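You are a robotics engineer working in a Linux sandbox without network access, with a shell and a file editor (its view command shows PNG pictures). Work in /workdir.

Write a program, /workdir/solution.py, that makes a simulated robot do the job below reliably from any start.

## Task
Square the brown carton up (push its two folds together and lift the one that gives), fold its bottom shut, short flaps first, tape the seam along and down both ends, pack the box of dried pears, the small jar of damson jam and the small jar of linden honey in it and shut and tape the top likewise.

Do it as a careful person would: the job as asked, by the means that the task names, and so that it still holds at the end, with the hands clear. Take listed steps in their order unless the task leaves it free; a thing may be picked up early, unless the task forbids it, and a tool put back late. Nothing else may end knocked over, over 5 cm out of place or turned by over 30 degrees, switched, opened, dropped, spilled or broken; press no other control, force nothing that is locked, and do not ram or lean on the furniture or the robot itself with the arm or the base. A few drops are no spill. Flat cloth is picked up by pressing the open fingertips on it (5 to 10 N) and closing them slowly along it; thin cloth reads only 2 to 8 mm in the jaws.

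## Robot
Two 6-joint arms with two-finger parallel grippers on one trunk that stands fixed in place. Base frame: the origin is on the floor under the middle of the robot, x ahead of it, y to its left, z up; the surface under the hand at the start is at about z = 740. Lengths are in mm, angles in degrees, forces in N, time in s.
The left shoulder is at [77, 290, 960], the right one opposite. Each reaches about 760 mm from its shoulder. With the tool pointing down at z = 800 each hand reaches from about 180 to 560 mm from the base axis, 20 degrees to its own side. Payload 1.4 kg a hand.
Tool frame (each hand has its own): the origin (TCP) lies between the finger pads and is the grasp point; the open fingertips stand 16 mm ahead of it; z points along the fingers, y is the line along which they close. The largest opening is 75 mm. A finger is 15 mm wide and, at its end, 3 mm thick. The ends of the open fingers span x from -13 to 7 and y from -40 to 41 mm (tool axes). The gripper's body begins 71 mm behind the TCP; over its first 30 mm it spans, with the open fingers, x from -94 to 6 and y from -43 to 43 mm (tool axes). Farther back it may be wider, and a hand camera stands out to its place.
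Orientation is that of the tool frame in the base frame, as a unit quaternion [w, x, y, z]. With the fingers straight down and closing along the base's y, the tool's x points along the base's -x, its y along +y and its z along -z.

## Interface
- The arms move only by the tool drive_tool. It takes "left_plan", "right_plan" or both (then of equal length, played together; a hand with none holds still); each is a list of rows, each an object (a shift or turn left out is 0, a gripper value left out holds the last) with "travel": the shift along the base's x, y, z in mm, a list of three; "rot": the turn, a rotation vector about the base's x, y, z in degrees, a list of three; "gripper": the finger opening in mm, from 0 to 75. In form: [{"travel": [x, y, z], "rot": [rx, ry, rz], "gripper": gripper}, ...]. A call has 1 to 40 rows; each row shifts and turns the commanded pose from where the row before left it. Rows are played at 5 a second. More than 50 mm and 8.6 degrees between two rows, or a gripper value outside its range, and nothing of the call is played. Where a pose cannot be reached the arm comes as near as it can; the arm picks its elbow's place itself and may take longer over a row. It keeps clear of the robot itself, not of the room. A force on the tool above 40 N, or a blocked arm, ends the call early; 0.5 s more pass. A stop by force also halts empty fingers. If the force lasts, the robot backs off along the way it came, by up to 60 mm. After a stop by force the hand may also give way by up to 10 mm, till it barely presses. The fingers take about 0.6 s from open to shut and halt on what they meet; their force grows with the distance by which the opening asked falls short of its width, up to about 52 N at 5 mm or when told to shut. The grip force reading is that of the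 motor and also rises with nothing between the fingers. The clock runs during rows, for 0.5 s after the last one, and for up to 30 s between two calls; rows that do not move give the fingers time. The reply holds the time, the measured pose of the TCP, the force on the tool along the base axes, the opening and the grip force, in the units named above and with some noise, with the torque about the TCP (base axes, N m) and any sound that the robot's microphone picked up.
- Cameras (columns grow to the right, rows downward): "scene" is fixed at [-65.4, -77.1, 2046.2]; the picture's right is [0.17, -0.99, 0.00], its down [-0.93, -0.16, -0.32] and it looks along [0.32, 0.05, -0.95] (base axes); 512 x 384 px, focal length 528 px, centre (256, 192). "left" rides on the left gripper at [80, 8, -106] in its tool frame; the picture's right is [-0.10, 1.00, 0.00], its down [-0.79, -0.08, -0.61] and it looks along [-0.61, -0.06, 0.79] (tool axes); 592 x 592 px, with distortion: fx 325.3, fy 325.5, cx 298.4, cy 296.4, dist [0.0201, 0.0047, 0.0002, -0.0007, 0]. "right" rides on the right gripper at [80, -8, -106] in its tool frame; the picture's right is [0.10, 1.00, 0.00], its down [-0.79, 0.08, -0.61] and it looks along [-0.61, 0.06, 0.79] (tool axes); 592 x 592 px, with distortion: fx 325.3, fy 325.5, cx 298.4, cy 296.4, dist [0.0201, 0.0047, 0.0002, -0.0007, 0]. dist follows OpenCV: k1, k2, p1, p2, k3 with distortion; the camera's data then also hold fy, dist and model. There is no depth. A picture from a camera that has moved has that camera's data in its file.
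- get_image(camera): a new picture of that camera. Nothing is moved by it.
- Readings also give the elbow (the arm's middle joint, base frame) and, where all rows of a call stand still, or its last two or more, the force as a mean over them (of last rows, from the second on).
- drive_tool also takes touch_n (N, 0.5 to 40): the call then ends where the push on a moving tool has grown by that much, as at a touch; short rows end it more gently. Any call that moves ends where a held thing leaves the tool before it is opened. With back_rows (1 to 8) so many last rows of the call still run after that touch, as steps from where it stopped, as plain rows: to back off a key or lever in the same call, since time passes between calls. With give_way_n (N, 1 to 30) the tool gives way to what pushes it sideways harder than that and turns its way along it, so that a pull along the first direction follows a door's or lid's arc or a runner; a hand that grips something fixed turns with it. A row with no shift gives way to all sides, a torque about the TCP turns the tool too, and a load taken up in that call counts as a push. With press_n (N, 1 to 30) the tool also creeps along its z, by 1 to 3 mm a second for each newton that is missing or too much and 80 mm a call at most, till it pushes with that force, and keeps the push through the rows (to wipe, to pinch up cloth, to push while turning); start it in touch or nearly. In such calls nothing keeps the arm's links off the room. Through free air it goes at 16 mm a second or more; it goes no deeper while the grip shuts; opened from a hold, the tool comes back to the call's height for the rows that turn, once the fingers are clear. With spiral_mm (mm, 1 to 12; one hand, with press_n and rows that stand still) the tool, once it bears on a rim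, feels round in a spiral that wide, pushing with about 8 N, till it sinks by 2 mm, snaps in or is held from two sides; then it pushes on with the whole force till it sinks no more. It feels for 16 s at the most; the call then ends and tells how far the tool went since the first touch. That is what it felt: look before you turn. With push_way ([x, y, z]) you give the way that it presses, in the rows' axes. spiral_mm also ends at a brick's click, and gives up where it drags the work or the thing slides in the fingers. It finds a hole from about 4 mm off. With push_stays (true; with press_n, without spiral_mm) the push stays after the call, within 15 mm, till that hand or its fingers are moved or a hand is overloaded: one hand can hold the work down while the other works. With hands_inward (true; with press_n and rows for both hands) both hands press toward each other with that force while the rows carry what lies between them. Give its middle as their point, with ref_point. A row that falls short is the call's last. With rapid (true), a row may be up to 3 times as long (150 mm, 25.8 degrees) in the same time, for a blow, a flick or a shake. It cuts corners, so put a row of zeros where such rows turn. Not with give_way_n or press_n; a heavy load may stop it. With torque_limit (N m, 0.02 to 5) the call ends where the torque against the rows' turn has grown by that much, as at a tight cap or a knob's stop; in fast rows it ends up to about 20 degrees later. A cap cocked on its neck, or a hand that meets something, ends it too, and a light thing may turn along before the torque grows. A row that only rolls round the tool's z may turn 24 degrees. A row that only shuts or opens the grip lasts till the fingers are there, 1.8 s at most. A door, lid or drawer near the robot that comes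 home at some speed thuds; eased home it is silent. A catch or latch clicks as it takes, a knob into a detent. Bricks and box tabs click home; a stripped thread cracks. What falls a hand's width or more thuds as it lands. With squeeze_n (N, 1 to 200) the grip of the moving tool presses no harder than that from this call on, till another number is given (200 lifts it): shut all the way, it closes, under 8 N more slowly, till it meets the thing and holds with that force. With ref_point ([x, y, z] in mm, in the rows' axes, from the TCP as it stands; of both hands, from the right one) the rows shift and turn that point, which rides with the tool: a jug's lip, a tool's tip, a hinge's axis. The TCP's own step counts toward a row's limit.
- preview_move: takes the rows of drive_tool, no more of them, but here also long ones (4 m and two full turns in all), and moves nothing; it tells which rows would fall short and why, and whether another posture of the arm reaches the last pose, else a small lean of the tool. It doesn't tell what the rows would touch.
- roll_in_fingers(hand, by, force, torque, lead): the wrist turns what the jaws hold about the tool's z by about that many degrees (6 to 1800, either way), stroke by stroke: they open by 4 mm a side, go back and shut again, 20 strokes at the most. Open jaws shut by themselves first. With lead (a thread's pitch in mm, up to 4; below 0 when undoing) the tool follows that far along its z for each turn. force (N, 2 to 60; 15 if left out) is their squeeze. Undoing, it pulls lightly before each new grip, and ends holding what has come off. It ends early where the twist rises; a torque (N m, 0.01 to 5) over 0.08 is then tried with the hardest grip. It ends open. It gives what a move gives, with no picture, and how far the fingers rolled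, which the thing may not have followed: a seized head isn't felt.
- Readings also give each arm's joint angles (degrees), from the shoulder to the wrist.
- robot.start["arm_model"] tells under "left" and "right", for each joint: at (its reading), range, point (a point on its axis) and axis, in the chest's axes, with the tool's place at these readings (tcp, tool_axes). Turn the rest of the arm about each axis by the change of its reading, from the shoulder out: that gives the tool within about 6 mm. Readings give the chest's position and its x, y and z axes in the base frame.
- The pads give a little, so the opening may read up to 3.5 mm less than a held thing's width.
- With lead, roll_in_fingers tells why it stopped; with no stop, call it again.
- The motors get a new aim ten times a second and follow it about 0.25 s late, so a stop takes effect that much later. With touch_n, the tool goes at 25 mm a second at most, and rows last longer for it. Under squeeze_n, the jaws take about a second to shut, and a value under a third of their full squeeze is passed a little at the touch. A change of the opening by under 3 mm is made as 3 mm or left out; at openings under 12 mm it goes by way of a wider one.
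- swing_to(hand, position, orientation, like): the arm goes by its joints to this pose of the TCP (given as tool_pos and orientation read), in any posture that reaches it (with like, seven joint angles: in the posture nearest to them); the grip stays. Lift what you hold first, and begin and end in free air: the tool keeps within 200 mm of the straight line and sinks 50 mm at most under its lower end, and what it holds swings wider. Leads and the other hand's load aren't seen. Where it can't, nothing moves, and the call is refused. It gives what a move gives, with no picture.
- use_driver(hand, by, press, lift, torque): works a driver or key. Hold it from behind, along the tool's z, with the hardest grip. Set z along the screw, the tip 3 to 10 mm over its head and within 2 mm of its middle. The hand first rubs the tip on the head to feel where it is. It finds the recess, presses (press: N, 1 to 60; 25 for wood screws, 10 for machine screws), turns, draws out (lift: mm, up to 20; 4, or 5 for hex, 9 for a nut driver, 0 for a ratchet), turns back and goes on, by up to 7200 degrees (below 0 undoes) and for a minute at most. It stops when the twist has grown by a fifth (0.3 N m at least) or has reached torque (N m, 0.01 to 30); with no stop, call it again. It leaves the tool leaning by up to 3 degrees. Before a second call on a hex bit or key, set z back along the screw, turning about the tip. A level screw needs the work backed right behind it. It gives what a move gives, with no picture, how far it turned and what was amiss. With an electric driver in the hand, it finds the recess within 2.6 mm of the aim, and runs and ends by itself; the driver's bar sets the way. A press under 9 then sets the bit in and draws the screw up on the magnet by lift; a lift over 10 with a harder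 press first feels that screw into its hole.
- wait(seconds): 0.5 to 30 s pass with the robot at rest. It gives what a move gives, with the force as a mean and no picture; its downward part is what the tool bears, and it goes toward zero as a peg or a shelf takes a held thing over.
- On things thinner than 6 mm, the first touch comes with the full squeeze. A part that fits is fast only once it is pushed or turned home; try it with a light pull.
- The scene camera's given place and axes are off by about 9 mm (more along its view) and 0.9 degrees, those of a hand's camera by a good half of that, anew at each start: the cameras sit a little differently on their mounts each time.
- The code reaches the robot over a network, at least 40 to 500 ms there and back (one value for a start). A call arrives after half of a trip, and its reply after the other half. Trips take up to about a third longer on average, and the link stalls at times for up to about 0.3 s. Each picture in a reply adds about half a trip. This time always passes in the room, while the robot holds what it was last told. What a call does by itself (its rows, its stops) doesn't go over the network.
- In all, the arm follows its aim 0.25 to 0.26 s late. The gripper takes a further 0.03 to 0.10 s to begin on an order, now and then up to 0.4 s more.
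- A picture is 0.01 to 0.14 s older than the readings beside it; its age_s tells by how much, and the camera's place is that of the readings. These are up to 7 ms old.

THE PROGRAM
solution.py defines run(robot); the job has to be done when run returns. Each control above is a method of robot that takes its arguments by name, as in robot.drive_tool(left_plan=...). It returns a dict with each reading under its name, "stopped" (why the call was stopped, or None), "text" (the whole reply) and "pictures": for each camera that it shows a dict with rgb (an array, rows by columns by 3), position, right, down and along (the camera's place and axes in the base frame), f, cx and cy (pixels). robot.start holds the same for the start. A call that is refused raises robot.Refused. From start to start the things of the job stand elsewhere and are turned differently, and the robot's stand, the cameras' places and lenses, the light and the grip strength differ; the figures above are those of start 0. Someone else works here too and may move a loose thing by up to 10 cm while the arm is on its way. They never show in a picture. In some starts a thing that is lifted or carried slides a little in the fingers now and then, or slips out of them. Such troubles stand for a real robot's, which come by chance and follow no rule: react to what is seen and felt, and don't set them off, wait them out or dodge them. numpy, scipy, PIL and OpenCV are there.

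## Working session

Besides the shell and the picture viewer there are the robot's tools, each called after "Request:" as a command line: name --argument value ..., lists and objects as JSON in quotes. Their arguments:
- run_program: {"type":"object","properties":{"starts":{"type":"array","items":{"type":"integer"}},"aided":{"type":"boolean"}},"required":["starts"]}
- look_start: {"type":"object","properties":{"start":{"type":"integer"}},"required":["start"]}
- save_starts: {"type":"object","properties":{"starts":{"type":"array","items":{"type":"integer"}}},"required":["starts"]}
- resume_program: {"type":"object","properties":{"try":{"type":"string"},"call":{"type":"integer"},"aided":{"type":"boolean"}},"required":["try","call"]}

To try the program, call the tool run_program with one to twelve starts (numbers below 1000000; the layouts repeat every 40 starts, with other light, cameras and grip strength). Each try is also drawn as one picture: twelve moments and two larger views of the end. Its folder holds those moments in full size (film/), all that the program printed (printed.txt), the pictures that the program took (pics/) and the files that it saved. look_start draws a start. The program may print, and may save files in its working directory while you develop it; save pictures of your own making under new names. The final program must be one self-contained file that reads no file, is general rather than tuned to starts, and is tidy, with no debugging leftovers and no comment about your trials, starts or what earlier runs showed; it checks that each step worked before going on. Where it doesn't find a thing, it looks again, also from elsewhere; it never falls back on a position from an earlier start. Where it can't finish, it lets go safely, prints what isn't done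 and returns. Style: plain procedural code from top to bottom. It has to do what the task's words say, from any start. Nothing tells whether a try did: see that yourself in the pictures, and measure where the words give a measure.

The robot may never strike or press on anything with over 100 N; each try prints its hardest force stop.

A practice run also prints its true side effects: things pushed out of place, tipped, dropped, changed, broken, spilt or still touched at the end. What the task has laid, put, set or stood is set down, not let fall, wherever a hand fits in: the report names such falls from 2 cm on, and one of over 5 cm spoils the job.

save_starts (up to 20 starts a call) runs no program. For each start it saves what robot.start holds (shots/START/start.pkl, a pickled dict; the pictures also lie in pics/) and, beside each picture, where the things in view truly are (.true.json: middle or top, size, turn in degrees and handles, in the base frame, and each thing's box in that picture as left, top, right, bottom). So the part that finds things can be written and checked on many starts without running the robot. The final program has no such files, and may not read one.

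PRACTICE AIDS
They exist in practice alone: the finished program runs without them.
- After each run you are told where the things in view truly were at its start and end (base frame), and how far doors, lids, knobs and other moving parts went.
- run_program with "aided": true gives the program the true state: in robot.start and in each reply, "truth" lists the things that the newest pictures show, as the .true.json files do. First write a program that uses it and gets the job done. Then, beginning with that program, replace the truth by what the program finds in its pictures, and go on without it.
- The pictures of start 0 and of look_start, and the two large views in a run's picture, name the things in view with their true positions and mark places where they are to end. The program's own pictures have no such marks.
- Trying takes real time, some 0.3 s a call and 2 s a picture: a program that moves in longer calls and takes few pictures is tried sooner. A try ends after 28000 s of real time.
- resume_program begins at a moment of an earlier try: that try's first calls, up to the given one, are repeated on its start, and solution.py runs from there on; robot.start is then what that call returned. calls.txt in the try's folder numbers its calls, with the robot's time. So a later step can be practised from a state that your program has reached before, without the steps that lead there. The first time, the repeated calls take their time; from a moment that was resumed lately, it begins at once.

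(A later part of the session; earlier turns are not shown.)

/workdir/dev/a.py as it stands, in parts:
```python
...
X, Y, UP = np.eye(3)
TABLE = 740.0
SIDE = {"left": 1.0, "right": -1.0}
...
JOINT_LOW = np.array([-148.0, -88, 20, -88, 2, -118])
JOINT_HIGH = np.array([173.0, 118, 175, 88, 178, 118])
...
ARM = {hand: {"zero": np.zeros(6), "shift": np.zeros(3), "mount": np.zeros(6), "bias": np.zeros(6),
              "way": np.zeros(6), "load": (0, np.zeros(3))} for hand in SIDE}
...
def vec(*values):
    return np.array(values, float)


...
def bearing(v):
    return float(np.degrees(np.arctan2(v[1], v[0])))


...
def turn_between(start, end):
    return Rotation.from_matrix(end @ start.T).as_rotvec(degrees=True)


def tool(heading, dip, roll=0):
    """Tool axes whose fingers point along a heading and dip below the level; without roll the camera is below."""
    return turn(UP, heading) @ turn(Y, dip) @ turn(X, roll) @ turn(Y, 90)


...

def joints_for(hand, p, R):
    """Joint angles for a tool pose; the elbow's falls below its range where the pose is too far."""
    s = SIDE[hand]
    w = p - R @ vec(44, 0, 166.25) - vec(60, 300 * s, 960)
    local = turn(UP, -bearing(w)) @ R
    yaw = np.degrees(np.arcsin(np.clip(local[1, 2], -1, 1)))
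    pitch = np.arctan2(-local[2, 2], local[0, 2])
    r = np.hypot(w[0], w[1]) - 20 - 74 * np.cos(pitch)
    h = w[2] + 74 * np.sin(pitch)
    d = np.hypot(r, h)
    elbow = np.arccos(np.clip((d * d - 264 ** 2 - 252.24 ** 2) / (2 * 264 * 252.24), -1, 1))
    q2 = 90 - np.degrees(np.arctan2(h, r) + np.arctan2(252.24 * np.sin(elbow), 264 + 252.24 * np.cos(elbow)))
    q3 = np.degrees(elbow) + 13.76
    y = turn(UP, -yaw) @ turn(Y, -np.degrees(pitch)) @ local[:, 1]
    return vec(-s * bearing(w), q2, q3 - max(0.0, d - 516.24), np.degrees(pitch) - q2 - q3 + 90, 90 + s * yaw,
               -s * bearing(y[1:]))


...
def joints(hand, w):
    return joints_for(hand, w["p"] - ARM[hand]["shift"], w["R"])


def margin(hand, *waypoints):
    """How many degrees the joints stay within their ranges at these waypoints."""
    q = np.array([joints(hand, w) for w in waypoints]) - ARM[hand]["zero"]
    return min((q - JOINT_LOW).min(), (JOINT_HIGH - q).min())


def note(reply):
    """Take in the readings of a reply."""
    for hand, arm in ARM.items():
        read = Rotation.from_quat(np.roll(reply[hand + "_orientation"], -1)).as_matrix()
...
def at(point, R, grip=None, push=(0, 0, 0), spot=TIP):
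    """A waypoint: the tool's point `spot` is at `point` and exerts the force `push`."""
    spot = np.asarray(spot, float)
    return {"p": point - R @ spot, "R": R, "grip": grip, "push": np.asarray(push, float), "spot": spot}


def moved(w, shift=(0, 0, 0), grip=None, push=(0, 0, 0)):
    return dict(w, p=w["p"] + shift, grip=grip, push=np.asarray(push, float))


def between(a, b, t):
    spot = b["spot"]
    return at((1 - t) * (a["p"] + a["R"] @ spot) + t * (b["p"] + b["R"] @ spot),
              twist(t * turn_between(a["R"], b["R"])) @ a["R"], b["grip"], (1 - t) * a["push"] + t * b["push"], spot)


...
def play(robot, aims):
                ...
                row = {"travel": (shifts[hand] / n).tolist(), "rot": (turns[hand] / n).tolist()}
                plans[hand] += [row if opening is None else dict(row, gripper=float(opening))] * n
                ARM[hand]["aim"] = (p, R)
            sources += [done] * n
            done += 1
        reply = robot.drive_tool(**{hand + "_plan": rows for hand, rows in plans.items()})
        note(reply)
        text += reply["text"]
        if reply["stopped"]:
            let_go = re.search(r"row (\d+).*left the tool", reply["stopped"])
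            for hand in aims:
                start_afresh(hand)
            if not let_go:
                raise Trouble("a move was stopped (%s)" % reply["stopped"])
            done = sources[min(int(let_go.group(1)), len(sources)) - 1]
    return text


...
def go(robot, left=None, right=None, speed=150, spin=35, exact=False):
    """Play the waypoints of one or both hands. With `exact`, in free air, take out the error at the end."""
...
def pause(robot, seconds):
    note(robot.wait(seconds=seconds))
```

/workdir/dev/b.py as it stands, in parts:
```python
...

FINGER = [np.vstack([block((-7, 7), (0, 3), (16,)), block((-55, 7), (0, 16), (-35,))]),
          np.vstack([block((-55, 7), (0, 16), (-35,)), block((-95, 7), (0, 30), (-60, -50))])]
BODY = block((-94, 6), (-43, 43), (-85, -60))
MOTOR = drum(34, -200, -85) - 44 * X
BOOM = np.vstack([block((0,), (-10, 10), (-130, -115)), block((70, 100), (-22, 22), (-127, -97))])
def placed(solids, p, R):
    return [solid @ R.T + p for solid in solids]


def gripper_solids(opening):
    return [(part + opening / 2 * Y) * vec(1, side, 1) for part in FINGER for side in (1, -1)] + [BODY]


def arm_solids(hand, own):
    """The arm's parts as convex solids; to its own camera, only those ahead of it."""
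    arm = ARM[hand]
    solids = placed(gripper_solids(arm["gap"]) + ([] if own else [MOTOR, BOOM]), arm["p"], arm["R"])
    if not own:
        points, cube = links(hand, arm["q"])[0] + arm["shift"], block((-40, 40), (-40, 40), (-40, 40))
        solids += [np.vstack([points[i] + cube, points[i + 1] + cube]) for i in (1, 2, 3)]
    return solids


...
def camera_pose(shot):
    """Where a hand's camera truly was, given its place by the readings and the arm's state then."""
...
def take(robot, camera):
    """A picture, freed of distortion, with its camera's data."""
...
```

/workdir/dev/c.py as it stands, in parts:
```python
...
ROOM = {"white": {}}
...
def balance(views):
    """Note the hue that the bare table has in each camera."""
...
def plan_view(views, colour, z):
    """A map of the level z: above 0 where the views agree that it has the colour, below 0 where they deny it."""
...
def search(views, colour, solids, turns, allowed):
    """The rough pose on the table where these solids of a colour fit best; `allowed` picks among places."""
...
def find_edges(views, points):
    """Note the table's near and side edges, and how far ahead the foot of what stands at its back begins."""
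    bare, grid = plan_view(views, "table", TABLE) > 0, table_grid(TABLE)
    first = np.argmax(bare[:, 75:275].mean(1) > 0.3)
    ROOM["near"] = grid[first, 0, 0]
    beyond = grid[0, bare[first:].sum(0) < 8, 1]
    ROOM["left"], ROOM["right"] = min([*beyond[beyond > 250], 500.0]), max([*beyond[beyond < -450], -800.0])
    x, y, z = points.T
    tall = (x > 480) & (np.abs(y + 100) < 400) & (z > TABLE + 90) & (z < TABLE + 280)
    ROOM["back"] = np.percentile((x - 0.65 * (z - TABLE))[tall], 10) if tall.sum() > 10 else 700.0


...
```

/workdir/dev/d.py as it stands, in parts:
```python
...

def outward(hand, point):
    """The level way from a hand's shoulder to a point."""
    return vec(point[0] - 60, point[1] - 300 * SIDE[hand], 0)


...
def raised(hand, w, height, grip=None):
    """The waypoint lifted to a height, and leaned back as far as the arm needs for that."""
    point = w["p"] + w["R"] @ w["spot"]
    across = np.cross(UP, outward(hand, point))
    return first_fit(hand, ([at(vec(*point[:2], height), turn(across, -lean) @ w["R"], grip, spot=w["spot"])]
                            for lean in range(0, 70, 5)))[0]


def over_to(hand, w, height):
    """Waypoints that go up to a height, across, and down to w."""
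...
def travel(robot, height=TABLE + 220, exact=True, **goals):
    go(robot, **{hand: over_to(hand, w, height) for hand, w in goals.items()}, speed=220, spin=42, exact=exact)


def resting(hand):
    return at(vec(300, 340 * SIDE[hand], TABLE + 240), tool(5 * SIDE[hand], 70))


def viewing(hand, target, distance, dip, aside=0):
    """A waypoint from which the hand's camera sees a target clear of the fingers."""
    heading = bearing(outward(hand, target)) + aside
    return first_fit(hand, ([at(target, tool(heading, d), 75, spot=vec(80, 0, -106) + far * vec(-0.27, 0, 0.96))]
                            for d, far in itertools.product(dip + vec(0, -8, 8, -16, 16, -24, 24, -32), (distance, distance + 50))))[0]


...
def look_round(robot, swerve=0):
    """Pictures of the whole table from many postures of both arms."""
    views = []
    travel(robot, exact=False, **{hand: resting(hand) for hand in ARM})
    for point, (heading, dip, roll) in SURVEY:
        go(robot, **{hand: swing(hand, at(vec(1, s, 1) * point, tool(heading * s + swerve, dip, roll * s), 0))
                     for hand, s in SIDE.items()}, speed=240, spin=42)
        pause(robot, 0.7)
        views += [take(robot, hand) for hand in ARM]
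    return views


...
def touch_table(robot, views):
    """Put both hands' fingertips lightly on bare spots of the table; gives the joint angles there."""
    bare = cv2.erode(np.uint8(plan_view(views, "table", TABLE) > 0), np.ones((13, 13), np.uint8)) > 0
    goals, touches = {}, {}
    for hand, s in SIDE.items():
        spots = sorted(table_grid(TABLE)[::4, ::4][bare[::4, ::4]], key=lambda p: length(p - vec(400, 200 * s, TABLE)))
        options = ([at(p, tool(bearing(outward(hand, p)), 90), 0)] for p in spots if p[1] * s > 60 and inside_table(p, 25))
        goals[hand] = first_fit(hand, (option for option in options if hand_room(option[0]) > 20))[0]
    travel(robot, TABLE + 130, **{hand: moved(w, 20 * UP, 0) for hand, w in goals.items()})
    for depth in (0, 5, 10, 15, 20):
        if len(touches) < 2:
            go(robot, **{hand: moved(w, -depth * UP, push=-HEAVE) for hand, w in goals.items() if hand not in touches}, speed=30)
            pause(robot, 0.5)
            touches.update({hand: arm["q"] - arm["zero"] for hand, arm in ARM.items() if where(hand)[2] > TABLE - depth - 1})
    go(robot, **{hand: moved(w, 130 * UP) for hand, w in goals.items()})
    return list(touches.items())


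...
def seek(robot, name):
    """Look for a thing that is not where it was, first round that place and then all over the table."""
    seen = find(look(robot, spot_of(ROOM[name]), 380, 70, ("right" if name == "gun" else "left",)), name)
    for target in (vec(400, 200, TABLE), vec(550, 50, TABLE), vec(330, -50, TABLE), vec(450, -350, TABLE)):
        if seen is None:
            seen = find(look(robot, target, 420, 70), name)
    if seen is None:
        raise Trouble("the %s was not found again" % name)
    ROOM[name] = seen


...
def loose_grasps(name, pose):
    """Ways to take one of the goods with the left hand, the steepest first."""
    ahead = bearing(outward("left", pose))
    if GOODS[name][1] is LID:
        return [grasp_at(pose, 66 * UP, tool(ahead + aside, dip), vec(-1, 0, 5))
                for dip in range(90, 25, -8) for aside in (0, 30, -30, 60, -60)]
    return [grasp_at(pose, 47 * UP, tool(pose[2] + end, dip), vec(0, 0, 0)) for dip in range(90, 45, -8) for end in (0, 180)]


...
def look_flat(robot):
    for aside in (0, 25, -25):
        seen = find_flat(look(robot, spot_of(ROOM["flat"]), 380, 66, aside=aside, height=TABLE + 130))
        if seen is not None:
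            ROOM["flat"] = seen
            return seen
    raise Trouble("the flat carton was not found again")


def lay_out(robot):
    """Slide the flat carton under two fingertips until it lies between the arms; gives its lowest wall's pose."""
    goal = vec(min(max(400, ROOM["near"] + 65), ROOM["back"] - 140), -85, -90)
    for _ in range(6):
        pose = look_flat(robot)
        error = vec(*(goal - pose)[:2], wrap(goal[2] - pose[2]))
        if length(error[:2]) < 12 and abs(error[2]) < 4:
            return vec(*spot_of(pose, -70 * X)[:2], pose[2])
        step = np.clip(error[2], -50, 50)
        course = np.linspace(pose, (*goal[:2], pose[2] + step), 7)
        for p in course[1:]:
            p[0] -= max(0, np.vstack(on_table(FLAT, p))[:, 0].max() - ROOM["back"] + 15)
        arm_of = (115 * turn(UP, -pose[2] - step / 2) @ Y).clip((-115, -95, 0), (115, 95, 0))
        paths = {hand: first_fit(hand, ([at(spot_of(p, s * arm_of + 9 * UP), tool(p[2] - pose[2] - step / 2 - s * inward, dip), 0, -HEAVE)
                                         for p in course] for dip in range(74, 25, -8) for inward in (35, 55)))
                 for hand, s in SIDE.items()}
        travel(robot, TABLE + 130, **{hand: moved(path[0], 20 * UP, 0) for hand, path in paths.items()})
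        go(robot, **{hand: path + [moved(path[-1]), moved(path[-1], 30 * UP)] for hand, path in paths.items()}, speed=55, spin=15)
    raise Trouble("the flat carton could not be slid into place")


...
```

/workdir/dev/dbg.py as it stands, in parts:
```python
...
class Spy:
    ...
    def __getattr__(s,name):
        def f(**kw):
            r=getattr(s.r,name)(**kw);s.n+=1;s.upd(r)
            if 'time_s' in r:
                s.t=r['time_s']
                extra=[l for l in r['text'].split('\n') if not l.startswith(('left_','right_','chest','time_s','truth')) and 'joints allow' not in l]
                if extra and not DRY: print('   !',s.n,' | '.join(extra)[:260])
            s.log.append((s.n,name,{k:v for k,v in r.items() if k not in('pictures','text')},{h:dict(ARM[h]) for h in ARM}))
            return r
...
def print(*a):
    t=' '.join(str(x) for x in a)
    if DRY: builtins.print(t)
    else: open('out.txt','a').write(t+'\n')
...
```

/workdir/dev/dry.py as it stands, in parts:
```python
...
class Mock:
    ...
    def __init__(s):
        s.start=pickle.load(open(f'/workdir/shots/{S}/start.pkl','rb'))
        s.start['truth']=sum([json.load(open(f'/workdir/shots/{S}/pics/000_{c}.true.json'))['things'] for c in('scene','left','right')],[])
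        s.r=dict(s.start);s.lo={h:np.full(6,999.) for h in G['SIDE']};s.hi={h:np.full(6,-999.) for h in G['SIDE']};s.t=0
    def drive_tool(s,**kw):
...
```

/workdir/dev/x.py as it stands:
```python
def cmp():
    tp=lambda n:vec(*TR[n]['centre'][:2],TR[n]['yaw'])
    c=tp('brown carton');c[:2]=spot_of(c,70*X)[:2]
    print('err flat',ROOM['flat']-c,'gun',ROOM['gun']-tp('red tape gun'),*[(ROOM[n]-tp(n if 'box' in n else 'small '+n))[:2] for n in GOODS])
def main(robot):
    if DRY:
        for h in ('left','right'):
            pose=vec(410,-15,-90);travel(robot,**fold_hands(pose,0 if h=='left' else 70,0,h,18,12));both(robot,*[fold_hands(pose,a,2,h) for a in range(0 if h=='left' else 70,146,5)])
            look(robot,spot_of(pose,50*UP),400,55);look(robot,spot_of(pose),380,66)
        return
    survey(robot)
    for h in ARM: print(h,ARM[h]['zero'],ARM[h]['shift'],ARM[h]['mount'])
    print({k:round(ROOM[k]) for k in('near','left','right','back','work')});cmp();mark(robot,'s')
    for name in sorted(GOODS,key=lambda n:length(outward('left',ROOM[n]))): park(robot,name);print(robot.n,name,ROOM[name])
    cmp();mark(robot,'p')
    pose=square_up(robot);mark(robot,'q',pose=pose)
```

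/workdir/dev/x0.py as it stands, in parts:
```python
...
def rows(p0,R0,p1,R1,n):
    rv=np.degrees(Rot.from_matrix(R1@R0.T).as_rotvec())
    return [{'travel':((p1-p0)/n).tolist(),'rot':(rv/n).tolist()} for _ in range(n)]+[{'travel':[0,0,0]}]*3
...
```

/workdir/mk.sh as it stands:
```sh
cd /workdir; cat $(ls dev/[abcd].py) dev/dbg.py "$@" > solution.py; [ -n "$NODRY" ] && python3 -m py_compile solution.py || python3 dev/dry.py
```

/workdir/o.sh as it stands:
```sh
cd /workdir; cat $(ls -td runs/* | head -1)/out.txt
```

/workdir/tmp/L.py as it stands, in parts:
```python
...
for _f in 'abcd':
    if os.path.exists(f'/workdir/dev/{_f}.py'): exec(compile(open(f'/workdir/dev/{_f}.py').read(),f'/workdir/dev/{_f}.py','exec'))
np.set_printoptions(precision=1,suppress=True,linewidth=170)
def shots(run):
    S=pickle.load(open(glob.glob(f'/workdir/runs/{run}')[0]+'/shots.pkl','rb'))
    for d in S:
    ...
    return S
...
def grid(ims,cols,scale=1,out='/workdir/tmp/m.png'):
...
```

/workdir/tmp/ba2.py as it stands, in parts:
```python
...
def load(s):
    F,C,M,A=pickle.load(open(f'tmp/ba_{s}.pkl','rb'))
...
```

```bash
cd /workdir && cat > tmp/t.py <<'E'
from L import *
for run,rng in (('045_start4',range(33,44)),('045_start25',range(53,66)),('045_start36',range(44,49))):
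    L=pickle.load(open(f'/workdir/runs/{run}/log.pkl','rb'))
    h='right' if run.endswith('t4') else 'left'
    print(run)
    for n,name,r,A in L:
        if n in rng and 'time_s' in r:
            a=A[h]
            print(n,name,'aim',a['aim'][0],joints_for(h,*a['aim']),'read',vec(*r[h+'_tool_pos']),np.delete(r[h+'_joint angles'],2))
            for l in r['text'].split('\n'):
                if 'reach' in l: print('     ',l[:400])
            if run.endswith('36'): print('   other',r['right_tool_pos'],r['right_joint angles'])
print(L[44][2]['text'][:1500]); print([k for k in L[44][2]])
E
cd tmp && python3 t.py
```

```text
045_start4
34 wait aim [ 327.7 -375.  1009.5] [-14.1   4.8  92.1  76.4  89.4 -12.5] read [ 327.6 -372.9 1008.1] [-13.9   3.6  93.6  75.1  88.7 -13.7]Traceback (most recent call last):
  File "/workdir/tmp/t.py", line 10, in <module>
    for l in r['text'].split('\n'):
             ~^^^^^^^^
KeyError: 'text'
```

```bash
cd /workdir && cat > tmp/t.py <<'E'
from L import *
for run,rng in (('045_start4',range(33,44)),('045_start25',range(53,62)),('045_start36',range(44,48))):
    L=pickle.load(open(f'/workdir/runs/{run}/log.pkl','rb'))
    h='right' if run.endswith('t4') else 'left'
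    print(run)
    for n,name,r,A in L:
        if n in rng and 'time_s' in r:
            a=A[h]
            print(n,name,'aim',a['aim'][0],joints_for(h,*a['aim']),'read',vec(*r[h+'_tool_pos']),np.delete(r[h+'_joint angles'],2))
            if run.endswith('36'): print('   other',r['right_tool_pos'],r['right_joint angles'])
print([k for k in L[44][2]])
E
cd tmp && python3 t.py; sed -n 33,38p ../runs/045_start4/calls.txt | cut -c1-600; ls ../runs/045_start4
```

```text
045_start4
34 wait aim [ 327.7 -375.  1009.5] [-14.1   4.8  92.1  76.4  89.4 -12.5] read [ 327.6 -372.9 1008.1] [-13.9   3.6  93.6  75.1  88.7 -13.7]
35 drive_tool aim [ 190.4 -218.4  770.7] [ 27.6  11.8 148.7  23.1  84.4  -5.8] read [ 196.1 -219.4  872.7] [ 27.1  -7.6 137.5  52.5  84.8  -6.8]
36 drive_tool aim [ 185.9 -225.9  765.6] [ 27.7  12.9 149.8  22.1  86.1  -5.8] read [ 198.5 -217.7  871.8] [ 27.2  -7.6 137.5  51.8  84.9  -6.5]
37 drive_tool aim [ 183.5 -228.4  763.6] [ 27.8  13.3 150.2  21.6  86.4  -5.9] read [ 198.4 -217.7  871.8] [ 27.2  -7.6 137.5  51.8  84.9  -6.5]
38 drive_tool aim [ 184.  -229.3  763.6] [ 27.8  13.3 150.2  21.6  86.8  -6. ] read [ 198.1 -217.4  871.7] [ 27.5  -7.6 137.5  51.7  84.9  -6.5]
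39 drive_tool aim [ 183.1 -229.4  742.4] [ 27.8  18.9 151.5  14.4  86.7  -6. ] read [ 198.1 -217.4  871.6] [ 27.5  -7.6 137.6  51.7  84.9  -6.5]
40 wait aim [ 183.1 -229.4  742.4] [ 27.8  18.9 151.5  14.4  86.7  -6. ] read [ 198.  -217.3  871.3] [ 27.5  -7.6 137.6  51.7  84.9  -6.5]
41 drive_tool aim [ 198.5 -221.6  881.5] [ 27.8  -7.6 135.3  55.3  86.8  -6. ] read [ 217.1 -208.8 1001.1] [ 27.1 -10.4 109.2  80.9  84.9  -6.7]
42 wait aim [ 198.5 -221.6  881.5] [ 27.8  -7.6 135.3  55.3  86.8  -6. ] read [ 212.  -211.6 1002.5] [ 27.1 -10.4 109.1  82.4  84.9  -6.8]
43 drive_tool aim [ 306.2 -346.3 1085.5] [-12.8  -3.1  82.2  87.   84.4  -8.7] read [ 218.9 -207.3 1030.1] [ 27.1 -10.4 102.3  86.2  84.7  -6.8]
045_start25
53 drive_tool aim [267.2 290.3 863.3] [  1.8   2.7 129.7  48.3  88.6  -1.5] read [268.6 293.9 867.3] [  1.5   2.  129.2  49.   89.3  -2.1]
55 drive_tool aim [198.1 237.5 863.4] [ 23.1  -9.8 141.2  49.3  88.6  -1.2] read [198.7 240.6 904.1] [ 22.5 -14.  134.4  60.3  88.7  -2.3]
56 drive_tool aim [195.3 241.3 857. ] [ 23.5  -8.8 142.3  48.2  89.7  -1.2] read [200.1 239.9 903.6] [ 22.5 -14.  134.4  59.9  88.7  -2.2]
57 drive_tool aim [191.5 244.1 852.2] [ 23.8  -8.3 143.3  47.5  90.4  -1.3] read [200.  239.9 903.6] [ 22.5 -14.  134.4  59.9  88.7  -2.2]
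58 drive_tool aim [191.2 245.5 851.9] [ 24.2  -8.3 143.5  47.5  91.   -1.3] read [199.9 239.9 903.5] [ 22.5 -14.  134.5  59.9  88.7  -2.2]
60 drive_tool aim [190.3 245.9 822.7] [ 24.2  -3.6 147.5  38.7  91.   -1.3] read [199.8 239.9 903.5] [ 22.5 -14.  134.5  59.9  88.7  -2.2]
61 drive_tool aim [190.7 246.7 822.8] [ 24.5  -3.6 147.5  38.7  91.6  -1.4] read [199.7 239.9 903.4] [ 22.5 -14.  134.5  59.9  88.7  -2.2]
045_start36
44 wait aim [400.3 191.  893.7] [19.  28.2 88.7 60.5 92.9  0.8] read [397.5 191.1 882.6] [19.  29.4 89.6 59.7 92.5  0.2]
   other [282.6, -92.6, 890.5] [42.0, 18.7, 0.0, 103.2, 57.1, 89.0, 2.6]
45 drive_tool aim [265.9  77.4 860.1] [ 48.5  21.4 107.   51.2  92.7   1.2] read [311.8 105.9 920.2] [38.9 20.1 94.4 64.8 92.4  0.3]
   other [282.8, -92.2, 891.0] [42.1, 18.6, 0.0, 103.2, 57.2, 89.0, 2.6]
46 drive_tool aim [260.2  75.2 855.3] [ 49.6  21.5 108.   50.2  92.7   1.5] read [310.1 106.5 919.4] [38.9 20.1 94.6 64.9 92.4  0.3]
   other [282.8, -92.1, 890.9] [42.1, 18.6, 0.0, 103.2, 57.2, 89.0, 2.6]
47 drive_tool aim [257.4  72.8 852.7] [ 50.2  21.7 108.5  49.5  92.7   1.7] read [310.1 106.6 919.4] [38.9 20.1 94.6 64.9 92.4  0.3]
   other [282.9, -92.0, 891.0] [42.1, 18.6, 0.0, 103.1, 57.2, 89.0, 2.6]
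['stopped', 'time_s', 'left_tool_pos', 'left_orientation', 'left_wrist_force', 'left_wrist_torque', 'left_opening', 'left_finger_force', 'left_joint angles', 'left_elbow', 'left hand out of reach, approached as far as the arm can', 'right_tool_pos', 'right_orientation', 'right_wrist_force', 'right_wrist_torque', 'right_opening', 'right_finger_force', 'right_joint angles', 'right_elbow', "left joints allow a turn about the tool's z of", 'chest position', 'chest axes', 'truth']
33 38.4 s get_image
34 47.3 s wait
35 53.8 s drive_tool
36 54.7 s drive_tool
37 55.7 s drive_tool
38 57.0 s drive_tool
calls.txt
film
film.png
log.pkl
out.txt
pics
printed.txt
shots.pkl
solution.py
```

```bash
cd /workdir && cp dev/x.py dev/x_sq.py && cat > dev/x1.py <<'E'
def main(robot):
    if DRY: return
    rng=np.random.default_rng(0);out=[]
    travel(robot,exact=False,left=resting('left'),right=resting('right'))
    for k in range(150):
        h='left'
        while True:
            y=rng.uniform(-50,450);z=rng.uniform(745,900)
            R=tool(bearing(outward(h,(250,y)))+rng.uniform(-50,50),rng.uniform(40,100),rng.uniform(-100,100))
            a=at(vec(330,y,z),R);b=at(vec(130,y,z),R)
            if margin(h,a)>5: break
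        ws=over_to(h,a,960);ws=ws[:1]+ws[1:-2][::2]+ws[-2:];n0=len(ws)
        ws+=[between(a,b,t) for t in np.linspace(0,1,26)[1:]]
        p,Rr=ARM[h]['aim'];rows=[]
        for w in ws:
            rows.append({'travel':(w['p']-p).tolist(),'rot':turn_between(Rr,w['R']).tolist(),'gripper':75 if k%2 else 0});p,Rr=w['p'],w['R']
        try: r=robot.r.preview_move(left_plan=rows)
        except robot.Refused as e: print(e);continue
        out.append((ws,n0,k%2*75,r['text']))
    pickle.dump(out,open('prev.pkl','wb'))
E
./mk.sh dev/x1.py
```

```text
dry left [999. 999. 999. 999. 999. 999.] [-999. -999. -999. -999. -999. -999.] t=0
dry right [999. 999. 999. 999. 999. 999.] [-999. -999. -999. -999. -999. -999.] t=0
```

Request:
run_program --starts '[25]' --aided true

```text
start 25: the program ran to its end; ended at 17 s after 151 calls; force stops 0; side effects: none; picture: runs/046_start25/film.png
truly, at the start (base frame, mm): brown carton middle [281.0, -49.0, 742.0], turned -80.0 degrees; box of dried pears middle [419.0, 227.0, 770.0], turned -57.0 degrees; brown carton inside top [237.0, -57.0, 813.0], turned -80.0 degrees; small jar of damson jam middle [308.0, 115.0, 776.0], turned 14.0 degrees; small jar of linden honey middle [267.0, 294.0, 776.0], turned -75.0 degrees; brown carton left wall middle [276.0, -20.0, 748.0], turned to 2.0 degrees (shut 90.0, open 0.0); brown carton left bottom flap middle [195.0, -34.0, 748.0], turned to 0.0 degrees (shut 90.0, open 0.0); brown carton front bottom flap middle [196.0, -64.0, 742.0], turned to 0.0 degrees (shut 90.0, open 0.0); brown carton left top flap middle [357.0, -5.0, 748.0], turned to 0.0 degrees (shut 90.0, open 0.0); brown carton front top flap middle [366.0, -34.0, 742.0], turned to 0.0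 degrees (shut 90.0, open 0.0); brown carton back wall middle [305.0, -187.0, 751.0], turned to 178.0 degrees (shut 90.0, open 0.0); brown carton back bottom flap middle [220.0, -202.0, 751.0], turned to 0.0 degrees (shut 90.0, open 0.0); brown carton back top flap middle [391.0, -172.0, 751.0], turned to 0.0 degrees (shut 90.0, open 0.0); carton leaflet middle [642.0, -106.0, 873.0], turned -92.0 degrees; red tape gun middle [357.0, -406.0, 769.0], turned 22.0 degrees
truly, at the end (base frame, mm): brown carton middle [281.0, -49.0, 742.0], turned -80.0 degrees; box of dried pears middle [419.0, 227.0, 770.0], turned -57.0 degrees; brown carton inside top [237.0, -57.0, 813.0], turned -80.0 degrees; small jar of damson jam middle [308.0, 115.0, 776.0], turned 14.0 degrees; small jar of linden honey middle [267.0, 294.0, 776.0], turned -75.0 degrees; red tape gun middle [357.0, -406.0, 769.0], turned 22.0 degrees; brown carton right wall middle [311.0, -217.0, 744.0], turned to 2.0 degrees (shut 90.0, open 0.0); brown carton back wall middle [305.0, -187.0, 751.0], turned to 178.0 degrees (shut 90.0, open 0.0); brown carton back bottom flap middle [220.0, -202.0, 751.0], turned to 0.0 degrees (shut 90.0, open 0.0); brown carton right top flap middle [392.0, -202.0, 744.0], turned to -0.0 degrees (shut 90.0, open 0.0); brown carton back top flap middle [391.0, -172.0, 751.0], turned to 0.0 degrees (shut 90.0, open 0.0); brown carton front bottom flap middle [196.0, -64.0, 742.0], turned to 0.0 degrees (shut 90.0, open 0.0); brown carton front top flap middle [366.0, -34.0, 742.0], turned to 0.0 degrees (shut 90.0, open 0.0); brown carton left wall middle [276.0, -20.0, 748.0], turned to 2.0 degrees (shut 90.0, open 0.0); brown carton left bottom flap middle [195.0, -34.0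, 748.0], turned to 0.0 degrees (shut 90.0, open 0.0); brown carton left top flap middle [357.0, -5.0, 748.0], turned to 0.0 degrees (shut 90.0, open 0.0)
truly, parts that move: brown carton left wall turns from 90 (shut) to 0 (open) degrees: 2 at the start, 2 to 2 on the way, 2 at the end; brown carton left bottom flap turns from 90 (shut) to 0 (open) degrees: 0 at the start, 0 to 0 on the way, 0 at the end; brown carton front bottom flap turns from 90 (shut) to 0 (open) degrees: 0 at the start, 0 to 0 on the way, 0 at the end; brown carton left top flap turns from 90 (shut) to 0 (open) degrees: 0 at the start, 0 to 0 on the way, 0 at the end; brown carton front top flap turns from 90 (shut) to 0 (open) degrees: 0 at the start, 0 to 0 on the way, 0 at the end; brown carton back wall turns from 90 (shut) to 0 (open) degrees: 178 at the start, 178 to 178 on the way, 178 at the end; brown carton back bottom flap turns from 90 (shut) to 0 (open) degrees: 0 at the start, 0 to 0 on the way, 0 at the end; brown carton back top flap turns from 90 (shut) to 0 (open) degrees: 0 at the start, 0 to 0 on the way, 0 at the end
```

```bash
cd /workdir && ./o.sh | head; python3 -c "
import pickle
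o=pickle.load(open('runs/046_start25/prev.pkl','rb'))
for x in o[:4]: print(x[1],x[3][:900]);print()
"
```

```text
END call 1 t=2 cpu=1
4 left hand would fall short: row 21, 22, 23, 24, 25, 26, 27, 28, 29 (row 21: the arm would meet the robot's body; short by 7.0 mm and 0.0 degrees; no clear posture reaches the last pose from here)

4 left hand would fall short: row 6, 7, 8, 9, 10, 11, 12, 13, 14, 15, 16, 17, 18, 19, 20, 21, 22, 23, 24, 25, 26, 27, 28, 29 (row 6: the arm would meet the robot's body; short by 3.0 mm and 0.0 degrees; no clear posture reaches the last pose from here)

5 every row is in reach

5 left hand would fall short: row 18, 19, 20, 21, 22, 23, 24, 25, 26, 27, 28, 29, 30 (row 18: the arm would meet the robot's body; short by 9.0 mm and 0.0 degrees; no clear posture reaches the last pose from here)
```

```bash
cd /workdir && cat > tmp/t.py <<'E'
from L import *
o=pickle.load(open('../runs/046_start25/prev.pkl','rb'))
def dense(s):
    i,j=np.triu_indices(len(s),1);return np.vstack([s]+[s[i]*t+s[j]*(1-t) for t in(.25,.5,.75)])
def dist(w,g):
    res={}
    for nm,sol in (('fing',gripper_solids(g)[:-1]),('body',[BODY]),('mot',[MOTOR]),('boom',[BOOM])):
        P=np.vstack(placed([dense(s) for s in sol],w['p'],w['R']))
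        dp=np.hypot((P[:,0]-155).clip(0),(np.abs(P[:,2]-867)-28).clip(0)).min()
        ds=np.hypot(np.hypot(P[:,0]-60,P[:,1]-300),(P[:,2]-960).clip(0)+(840-P[:,2]).clip(0)).min()
        res[nm]=(round(dp),round(ds))
    return res
k=0
for ws,n0,g,t in o:
    m=re.search(r'\(row (\d+): ([^;]*); short by ([\d.]+)',t)
    if not m: continue
    i=int(m.group(1))-1
    if 'body' not in m.group(2) or i<n0: continue
    w=ws[i];k+=1
    if k<45: print(w['p'].round(),joints('left',w).round(),m.group(3),dist(w,g))
E
cd tmp && python3 t.py
```

```text
[191. 403. 854.] [-16. -28. 157.  37. 100. -52.] 7.0 {'fing': (4, 120), 'body': (4, 102), 'mot': (41, 117), 'boom': (44, 103)}
[307. 348. 756.] [ 14.  23. 156. -23. 133.  11.] 3.0 {'fing': (102, 208), 'body': (97, 195), 'mot': (69, 174), 'boom': (34, 106)}
[224. -34. 780.] [ 66.  35. 106.  29.  94.  -1.] 9.0 {'fing': (6, 355), 'body': (15, 350), 'mot': (36, 346), 'boom': (0, 250)}
[201. 295. 821.] [  8. -16. 156.  34.  87. -35.] 9.0 {'fing': (0, 95), 'body': (5, 102), 'mot': (38, 127), 'boom': (11, 70)}
[180. 105. 836.] [ 46.   8. 132.  44.  86.  67.] 8.0 {'fing': (12, 201), 'body': (10, 190), 'mot': (48, 213), 'boom': (43, 210)}
[290. 237. 809.] [ 12.  -9. 159.  -0.  91.  24.] 3.0 {'fing': (89, 184), 'body': (81, 177), 'mot': (84, 147), 'boom': (0, 96)}
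[305. 388. 792.] [  3.  10. 165. -32. 118. -34.] 8.0 {'fing': (107, 206), 'body': (89, 185), 'mot': (57, 143), 'boom': (0, 114)}
[241.  29. 828.] [ 59.   1. 154.  -7. 109. 118.] 7.0 {'fing': (30, 233), 'body': (8, 209), 'mot': (18, 174), 'boom': (0, 256)}
[201. 156. 791.] [ 37.   2. 151.  16.  80.  -0.] 10.0 {'fing': (0, 183), 'body': (10, 177), 'mot': (42, 172), 'boom': (0, 77)}
[172. 264. 905.] [ 17. -15. 137.  66.  90.   1.] 11.0 {'fing': (7, 109), 'body': (70, 119), 'mot': (99, 141), 'boom': (115, 62)}
[180. 163. 857.] [ 33.  -3. 139.  49.  85.  54.] 8.0 {'fing': (2, 121), 'body': (25, 144), 'mot': (62, 174), 'boom': (66, 151)}
[225. 329. 838.] [-14.  -7. 145.  39.  90.  15.] 4.0 {'fing': (47, 151), 'body': (41, 149), 'mot': (76, 170), 'boom': (35, 61)}
[251. 309. 867.] [ 28. -17. 152.  32. 132.  25.] 4.0 {'fing': (64, 150), 'body': (59, 139), 'mot': (76, 147), 'boom': (0, 50)}
[162. 430. 784.] [-46.   8. 147.  27.  88. -29.] 3.0 {'fing': (0, 146), 'body': (0, 142), 'mot': (16, 173), 'boom': (0, 86)}
[204. 190. 797.] [ 22.   5. 147.  33.  88.  69.] 4.0 {'fing': (0, 117), 'body': (19, 142), 'mot': (53, 164), 'boom': (4, 170)}
[311. 215. 824.] [ 42.   3. 153.  -3. 131.   6.] 8.0 {'fing': (103, 223), 'body': (83, 209), 'mot': (61, 181), 'boom': (0, 110)}
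[302. 255. 760.] [ 34.  25. 171. -56. 121. -20.] 10.0 {'fing': (106, 204), 'body': (81, 184), 'mot': (0, 124), 'boom': (28, 103)}
[130. 206. 905.] [ 36. -29. 143.  66.  90.  53.] 11.0 {'fing': (0, 87), 'body': (70, 76), 'mot': (95, 109), 'boom': (107, 103)}
[222. 122. 827.] [ 46.  -6. 148.  28. 102.  97.] 4.0 {'fing': (0, 158), 'body': (8, 176), 'mot': (38, 173), 'boom': (2, 210)}
[206. 242. 846.] [ 15. -33. 159.  40.  98.  71.] 8.0 {'fing': (0, 77), 'body': (0, 96), 'mot': (37, 103), 'boom': (19, 117)}
[208. 224. 849.] [ 50. -43. 166.  36. 126.  75.] 5.0 {'fing': (0, 80), 'body': (0, 89), 'mot': (23, 80), 'boom': (0, 105)}
[279. 399. 766.] [ -8.  15. 150.  -0. 110. -16.] 8.0 {'fing': (106, 207), 'body': (100, 196), 'mot': (102, 189), 'boom': (0, 104)}
[203. -42. 817.] [ 64.  32. 102.  38.  83.   6.] 9.0 {'fing': (0, 351), 'body': (11, 349), 'mot': (43, 355), 'boom': (4, 251)}
[162. 301. 907.] [-13. -29. 143.  68.  91.  38.] 6.0 {'fing': (0, 77), 'body': (72, 71), 'mot': (98, 108), 'boom': (109, 75)}
[212. 139. 827.] [ 53.  15. 127.  47.  88. -43.] 6.0 {'fing': (0, 178), 'body': (10, 195), 'mot': (32, 231), 'boom': (65, 168)}
[171. 104. 803.] [ 52.  14. 134.  34.  88.  40.] 10.0 {'fing': (5, 200), 'body': (4, 192), 'mot': (29, 225), 'boom': (8, 156)}
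[187. 358. 864.] [-25.  -9. 141.  52.  87. -12.] 9.0 {'fing': (23, 131), 'body': (33, 134), 'mot': (69, 155), 'boom': (69, 46)}
[223. 381. 799.] [-18.  -9. 158.  22.  85. -73.] 6.0 {'fing': (0, 107), 'body': (16, 128), 'mot': (43, 134), 'boom': (0, 152)}
[206.  35. 822.] [ 64.  15. 124.  30. 102.  33.] 4.0 {'fing': (14, 270), 'body': (4, 259), 'mot': (34, 275), 'boom': (0, 194)}
[291.  56. 838.] [ 56.   4. 160. -28.  94. -93.] 3.0 {'fing': (12, 242), 'body': (6, 242), 'mot': (20, 168), 'boom': (80, 238)}
[172. 236. 762.] [ 21.  14. 152.  22.  86.  11.] 3.0 {'fing': (21, 125), 'body': (16, 125), 'mot': (40, 148), 'boom': (0, 40)}
[281. 114. 787.] [ 47.   8. 156. -21. 102.  -0.] 7.0 {'fing': (51, 249), 'body': (49, 233), 'mot': (43, 178), 'boom': (3, 133)}
[191. 256. 909.] [ 23. -49. 150.  62.  79. -81.] 11.0 {'fing': (29, 94), 'body': (58, 78), 'mot': (92, 91), 'boom': (82, 113)}
[178.  40. 821.] [ 57.  16. 125.  34.  86.  42.] 6.0 {'fing': (0, 227), 'body': (7, 242), 'mot': (35, 268), 'boom': (19, 200)}
[232. 269. 838.] [  5. -10. 147.  35.  84.  -2.] 10.0 {'fing': (59, 160), 'body': (59, 157), 'mot': (82, 167), 'boom': (23, 59)}
[209. 305. 832.] [-18. -17. 155.  40.  89.  65.] 8.0 {'fing': (0, 79), 'body': (8, 102), 'mot': (30, 122), 'boom': (37, 127)}
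[236. 238. 791.] [ 44.  -1. 161.   9. 107. -43.] 8.0 {'fing': (32, 142), 'body': (12, 125), 'mot': (15, 132), 'boom': (11, 104)}
[240. 246. 858.] [ 54. -12. 155.  27. 135.  10.] 11.0 {'fing': (30, 152), 'body': (9, 144), 'mot': (34, 141), 'boom': (0, 41)}
[177. 141. 811.] [ 45.   1. 145.  32.  93.  57.] 9.0 {'fing': (0, 133), 'body': (3, 154), 'mot': (27, 181), 'boom': (8, 158)}
[251. 343. 808.] [ -5. -26. 172.   5. 112.  61.] 3.0 {'fing': (11, 111), 'body': (21, 117), 'mot': (29, 86), 'boom': (4, 120)}
[192. 165. 843.] [ 17. -17. 158.  26.  68.  44.] 5.0 {'fing': (13, 139), 'body': (7, 121), 'mot': (38, 130), 'boom': (32, 102)}
[200. 323. 893.] [  5. -38. 149.  61.  87. -89.] 3.0 {'fing': (1, 64), 'body': (52, 87), 'mot': (80, 96), 'boom': (87, 129)}
[204. 200. 877.] [ 55. -16. 144.  44. 110.  -5.] 5.0 {'fing': (0, 148), 'body': (22, 146), 'mot': (54, 162), 'boom': (53, 50)}
[262. 299. 806.] [ -8. -16. 163.  17.  95. 100.] 4.0 {'fing': (35, 146), 'body': (17, 127), 'mot': (36, 113), 'boom': (73, 163)}
```

```bash
cd /workdir
cat >> tmp/L.py <<'E'
def surveyed(run,k=16):
    S=shots(run);ARM.update(S[min(k,len(S)-1)]['arm']);V=S[:16]
    L=pickle.load(open(glob.glob(f'/workdir/runs/{run}')[0]+'/log.pkl','rb'));ARM.update(L[-1][3])
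    for v in V: v['place'],v['axes']=camera_pose(v)
    balance(V);return V,S
E
cat > tmp/t.py <<'E'
from L import *
V,S=surveyed('045_start4')
print(ROOM)
pv=plan_view(V,'table',TABLE)
ims=[v['rgb'][:,:,::-1] for v in V[:3]]+[cv2.resize(np.uint8((pv[::-1,::-1]+1)*127),None,fx=1.7,fy=1.7)]
grid(ims,4,0.6)
E
cd tmp && python3 t.py
```

```text
{'white': {'right': array([0.1, 0.1, 5.1], dtype=float32), 'left': array([0. , 0.1, 5.1], dtype=float32)}}
```

View /workdir/tmp/m.png

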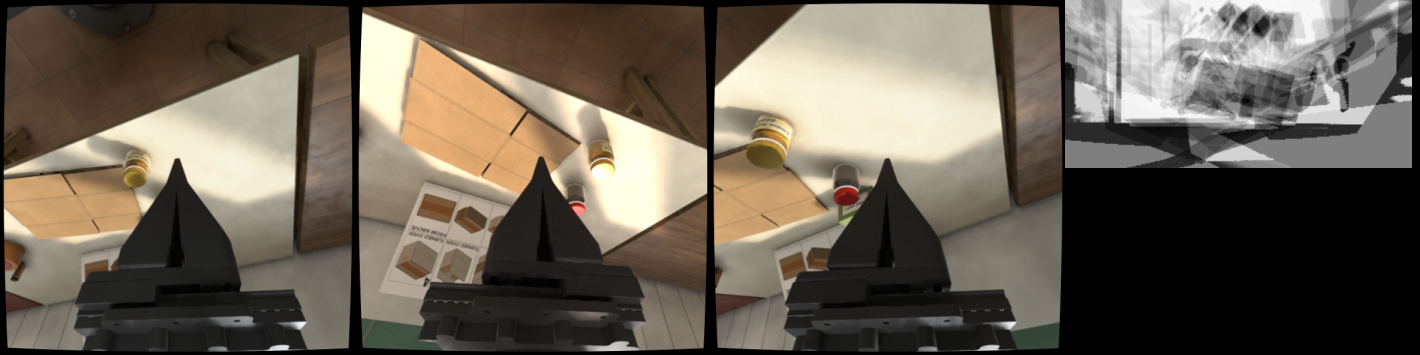

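```bash
cd /workdir && cat > tmp/ed.py <<'E'
import sys
def sub(f,*pairs):
    p='/workdir/dev/'+f+'.py';s=open(p).read()
    for a,b in zip(pairs[::2],pairs[1::2]):
        if s.count(a)!=1: print('!!',f,s.count(a),'x',a[:70]);continue
        s=s.replace(a,b)
    open(p,'w').write(s)
def put(f,*defs):
    """replace (or append) top level functions"""
    import re
    p='/workdir/dev/'+f+'.py';s=open(p).read()
    for d in defs:
        d=d.strip('\n')+'\n';name=re.match(r'def (\w+)',d).group(1)
        m=re.search(r'^def %s\(.*?(?=^\n\n\S|\Z)'%name,s,re.S|re.M)
        s=s[:m.start()]+d+s[m.end():] if m else s.rstrip('\n')+'\n\n\n'+d
    open(p,'w').write(s)
def cut(f,*names):
    import re
    p='/workdir/dev/'+f+'.py';s=open(p).read()
    for name in names:
        s,n=re.subn(r'^def %s\(.*?(^\n\n(?=\S)|\Z)'%name,'',s,1,re.S|re.M)
        if not n: print('!! no',name)
    open(p,'w').write(s)
E
cat > tmp/e.py <<'E'
from ed import *
s=open('/workdir/dev/b.py').read()
i,j=s.index('FINGER = ['),s.index('def arm_solids')
part=s[i:j];open('/workdir/dev/b.py','w').write(s[:i]+s[j:])
sub('a','def joints_for(hand',part+'''HAND = np.unique(np.vstack([(solid[:, None] + solid).reshape(-1, 3) / 2 for solid in gripper_solids(50) + [BOOM]] + [MOTOR]), axis=0)


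def joints_for(hand''',
'''        if reply["stopped"]:
            let_go = re.search(r"row (\\d+).*left the tool", reply["stopped"])''','''        stop = reply["stopped"] or "".join(line for line in reply["text"].splitlines() if "out of reach" in line)
        if stop:
            let_go = re.search(r"row (\\d+).*left the tool", stop)''','% reply["stopped"])','% stop)')
put('a','''
def margin(hand, *waypoints):
    """How many degrees the joints stay within their ranges; 2 mm between hand and trunk count as a degree."""
    q = np.array([joints(hand, w) for w in waypoints]) - ARM[hand]["zero"]
    x, y, z = np.vstack([HAND @ w["R"].T + w["p"] for w in waypoints]).T
    chest = np.hypot((x - 155).clip(0), (np.abs(z - 867) - 28).clip(0)).min() - 14
    shoulder = np.sqrt((x - 60) ** 2 + (np.abs(y) - 300) ** 2 + (z - 990).clip(0) ** 2).min() - 70
    return min((q - JOINT_LOW).min(), (JOINT_HIGH - q).min(), chest / 2, shoulder / 2)
''')
sub('c','first = np.argmax(bare[:, 75:275].mean(1) > 0.3)','first = max([0, *np.flatnonzero(bare[:70, 75:275].mean(1) < 0.12) + 1])')
sub('d','for lean in range(0, 70, 5)))[0]','for lean in sorted(range(-25, 70, 5), key=abs)))[0]',
'for dip in range(90, 25, -8) for aside in (0, 30, -30, 60, -60)]','for dip in around(90, 26, 122) for aside in (0, 30, -30, 60, -60)]',
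'for dip in range(90, 45, -8) for end in (0, 180)]','for dip in around(90, 50, 122) for end in (0, 180)]',
'for dip in range(74, 25, -8) for inward in (35, 55)','for dip in around(74, 26, 98) for inward in (35, 55, 15)',
'itertools.product(dip + vec(0, -8, 8, -16, 16, -24, 24, -32), (distance, distance + 50))','itertools.product(around(dip, 22, 100), (distance, distance + 50, distance - 50))',
'def outward(hand','''def around(best, low, high, step=8):
    """Values between two limits, those nearest to the best one first."""
    return sorted(np.r_[np.arange(best, low - 1, -step), np.arange(best + step, high + 1, step)], key=lambda v: abs(v - best))


def outward(hand''',
'''    go(robot, **{hand: moved(w, 130 * UP) for hand, w in goals.items()})
''','''    go(robot, **{hand: moved(w, 130 * UP) for hand, w in goals.items()})
    rest(robot, *ARM)
''','''    travel(robot, exact=False, **{hand: resting(hand) for hand in ARM})
''','''    rest(robot, *ARM)
''','def viewing(','''def rest(robot, *hands):
    travel(robot, exact=False, **{hand: resting(hand) for hand in hands})


def viewing(''','380, 66, aside=aside','380, 58, aside=aside','look(robot, target, 420, 70), name','look(robot, target, 420, 58), name')
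put('d','''
def look(robot, target, distance, dip, hands=None, aside=0, height=TABLE + 220):
    """Pictures of a target from the given hands, or else from those on its side while the other one rests."""
    goals = {} if hands else {hand: resting(hand) for hand in ARM}
    hands = hands or [hand for hand, s in SIDE.items() if target[1] * s > -170]
    for hand in hands:
        goals[hand] = viewing(hand, target + 40 * (len(hands) - 1) * SIDE[hand] * Y, distance, dip, aside)
    travel(robot, height, False, **goals)
    pause(robot, 0.7)
    return [take(robot, hand) for hand in hands]
''')
sub('dbg',"if k not in('pictures','text')}","if k!='pictures'}")
E
cd tmp && python3 e.py; cd ..; sed -i "s/s.r=dict(s.start);s.lo/s.r=dict(s.start,text='',stopped=None);s.lo/" dev/dry.py; ./mk.sh dev/x.py
cat > tmp/t.py <<'E'
from L import *
for s in (4,25,0,36):
    V,S=surveyed('045_start%d'%s);find_edges(V,np.zeros((1,3)));print(ROOM['near'],ROOM['left'],ROOM['right'])
print(len(HAND))
E
cd tmp; python3 t.py
```

```text
dry left [-38. -27.  36.   9.  33. -37.] [ 47.  65. 123.  77. 107.  46.] t=46
dry right [  4. -31.  44.  16.  32.  -1.] [ 44.  56. 126.  81. 107.  43.] t=46
304.0 500.0 -800.0
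140.0 500.0 -732.0
140.0 464.0 -792.0
140.0 364.0 -800.0
321
```

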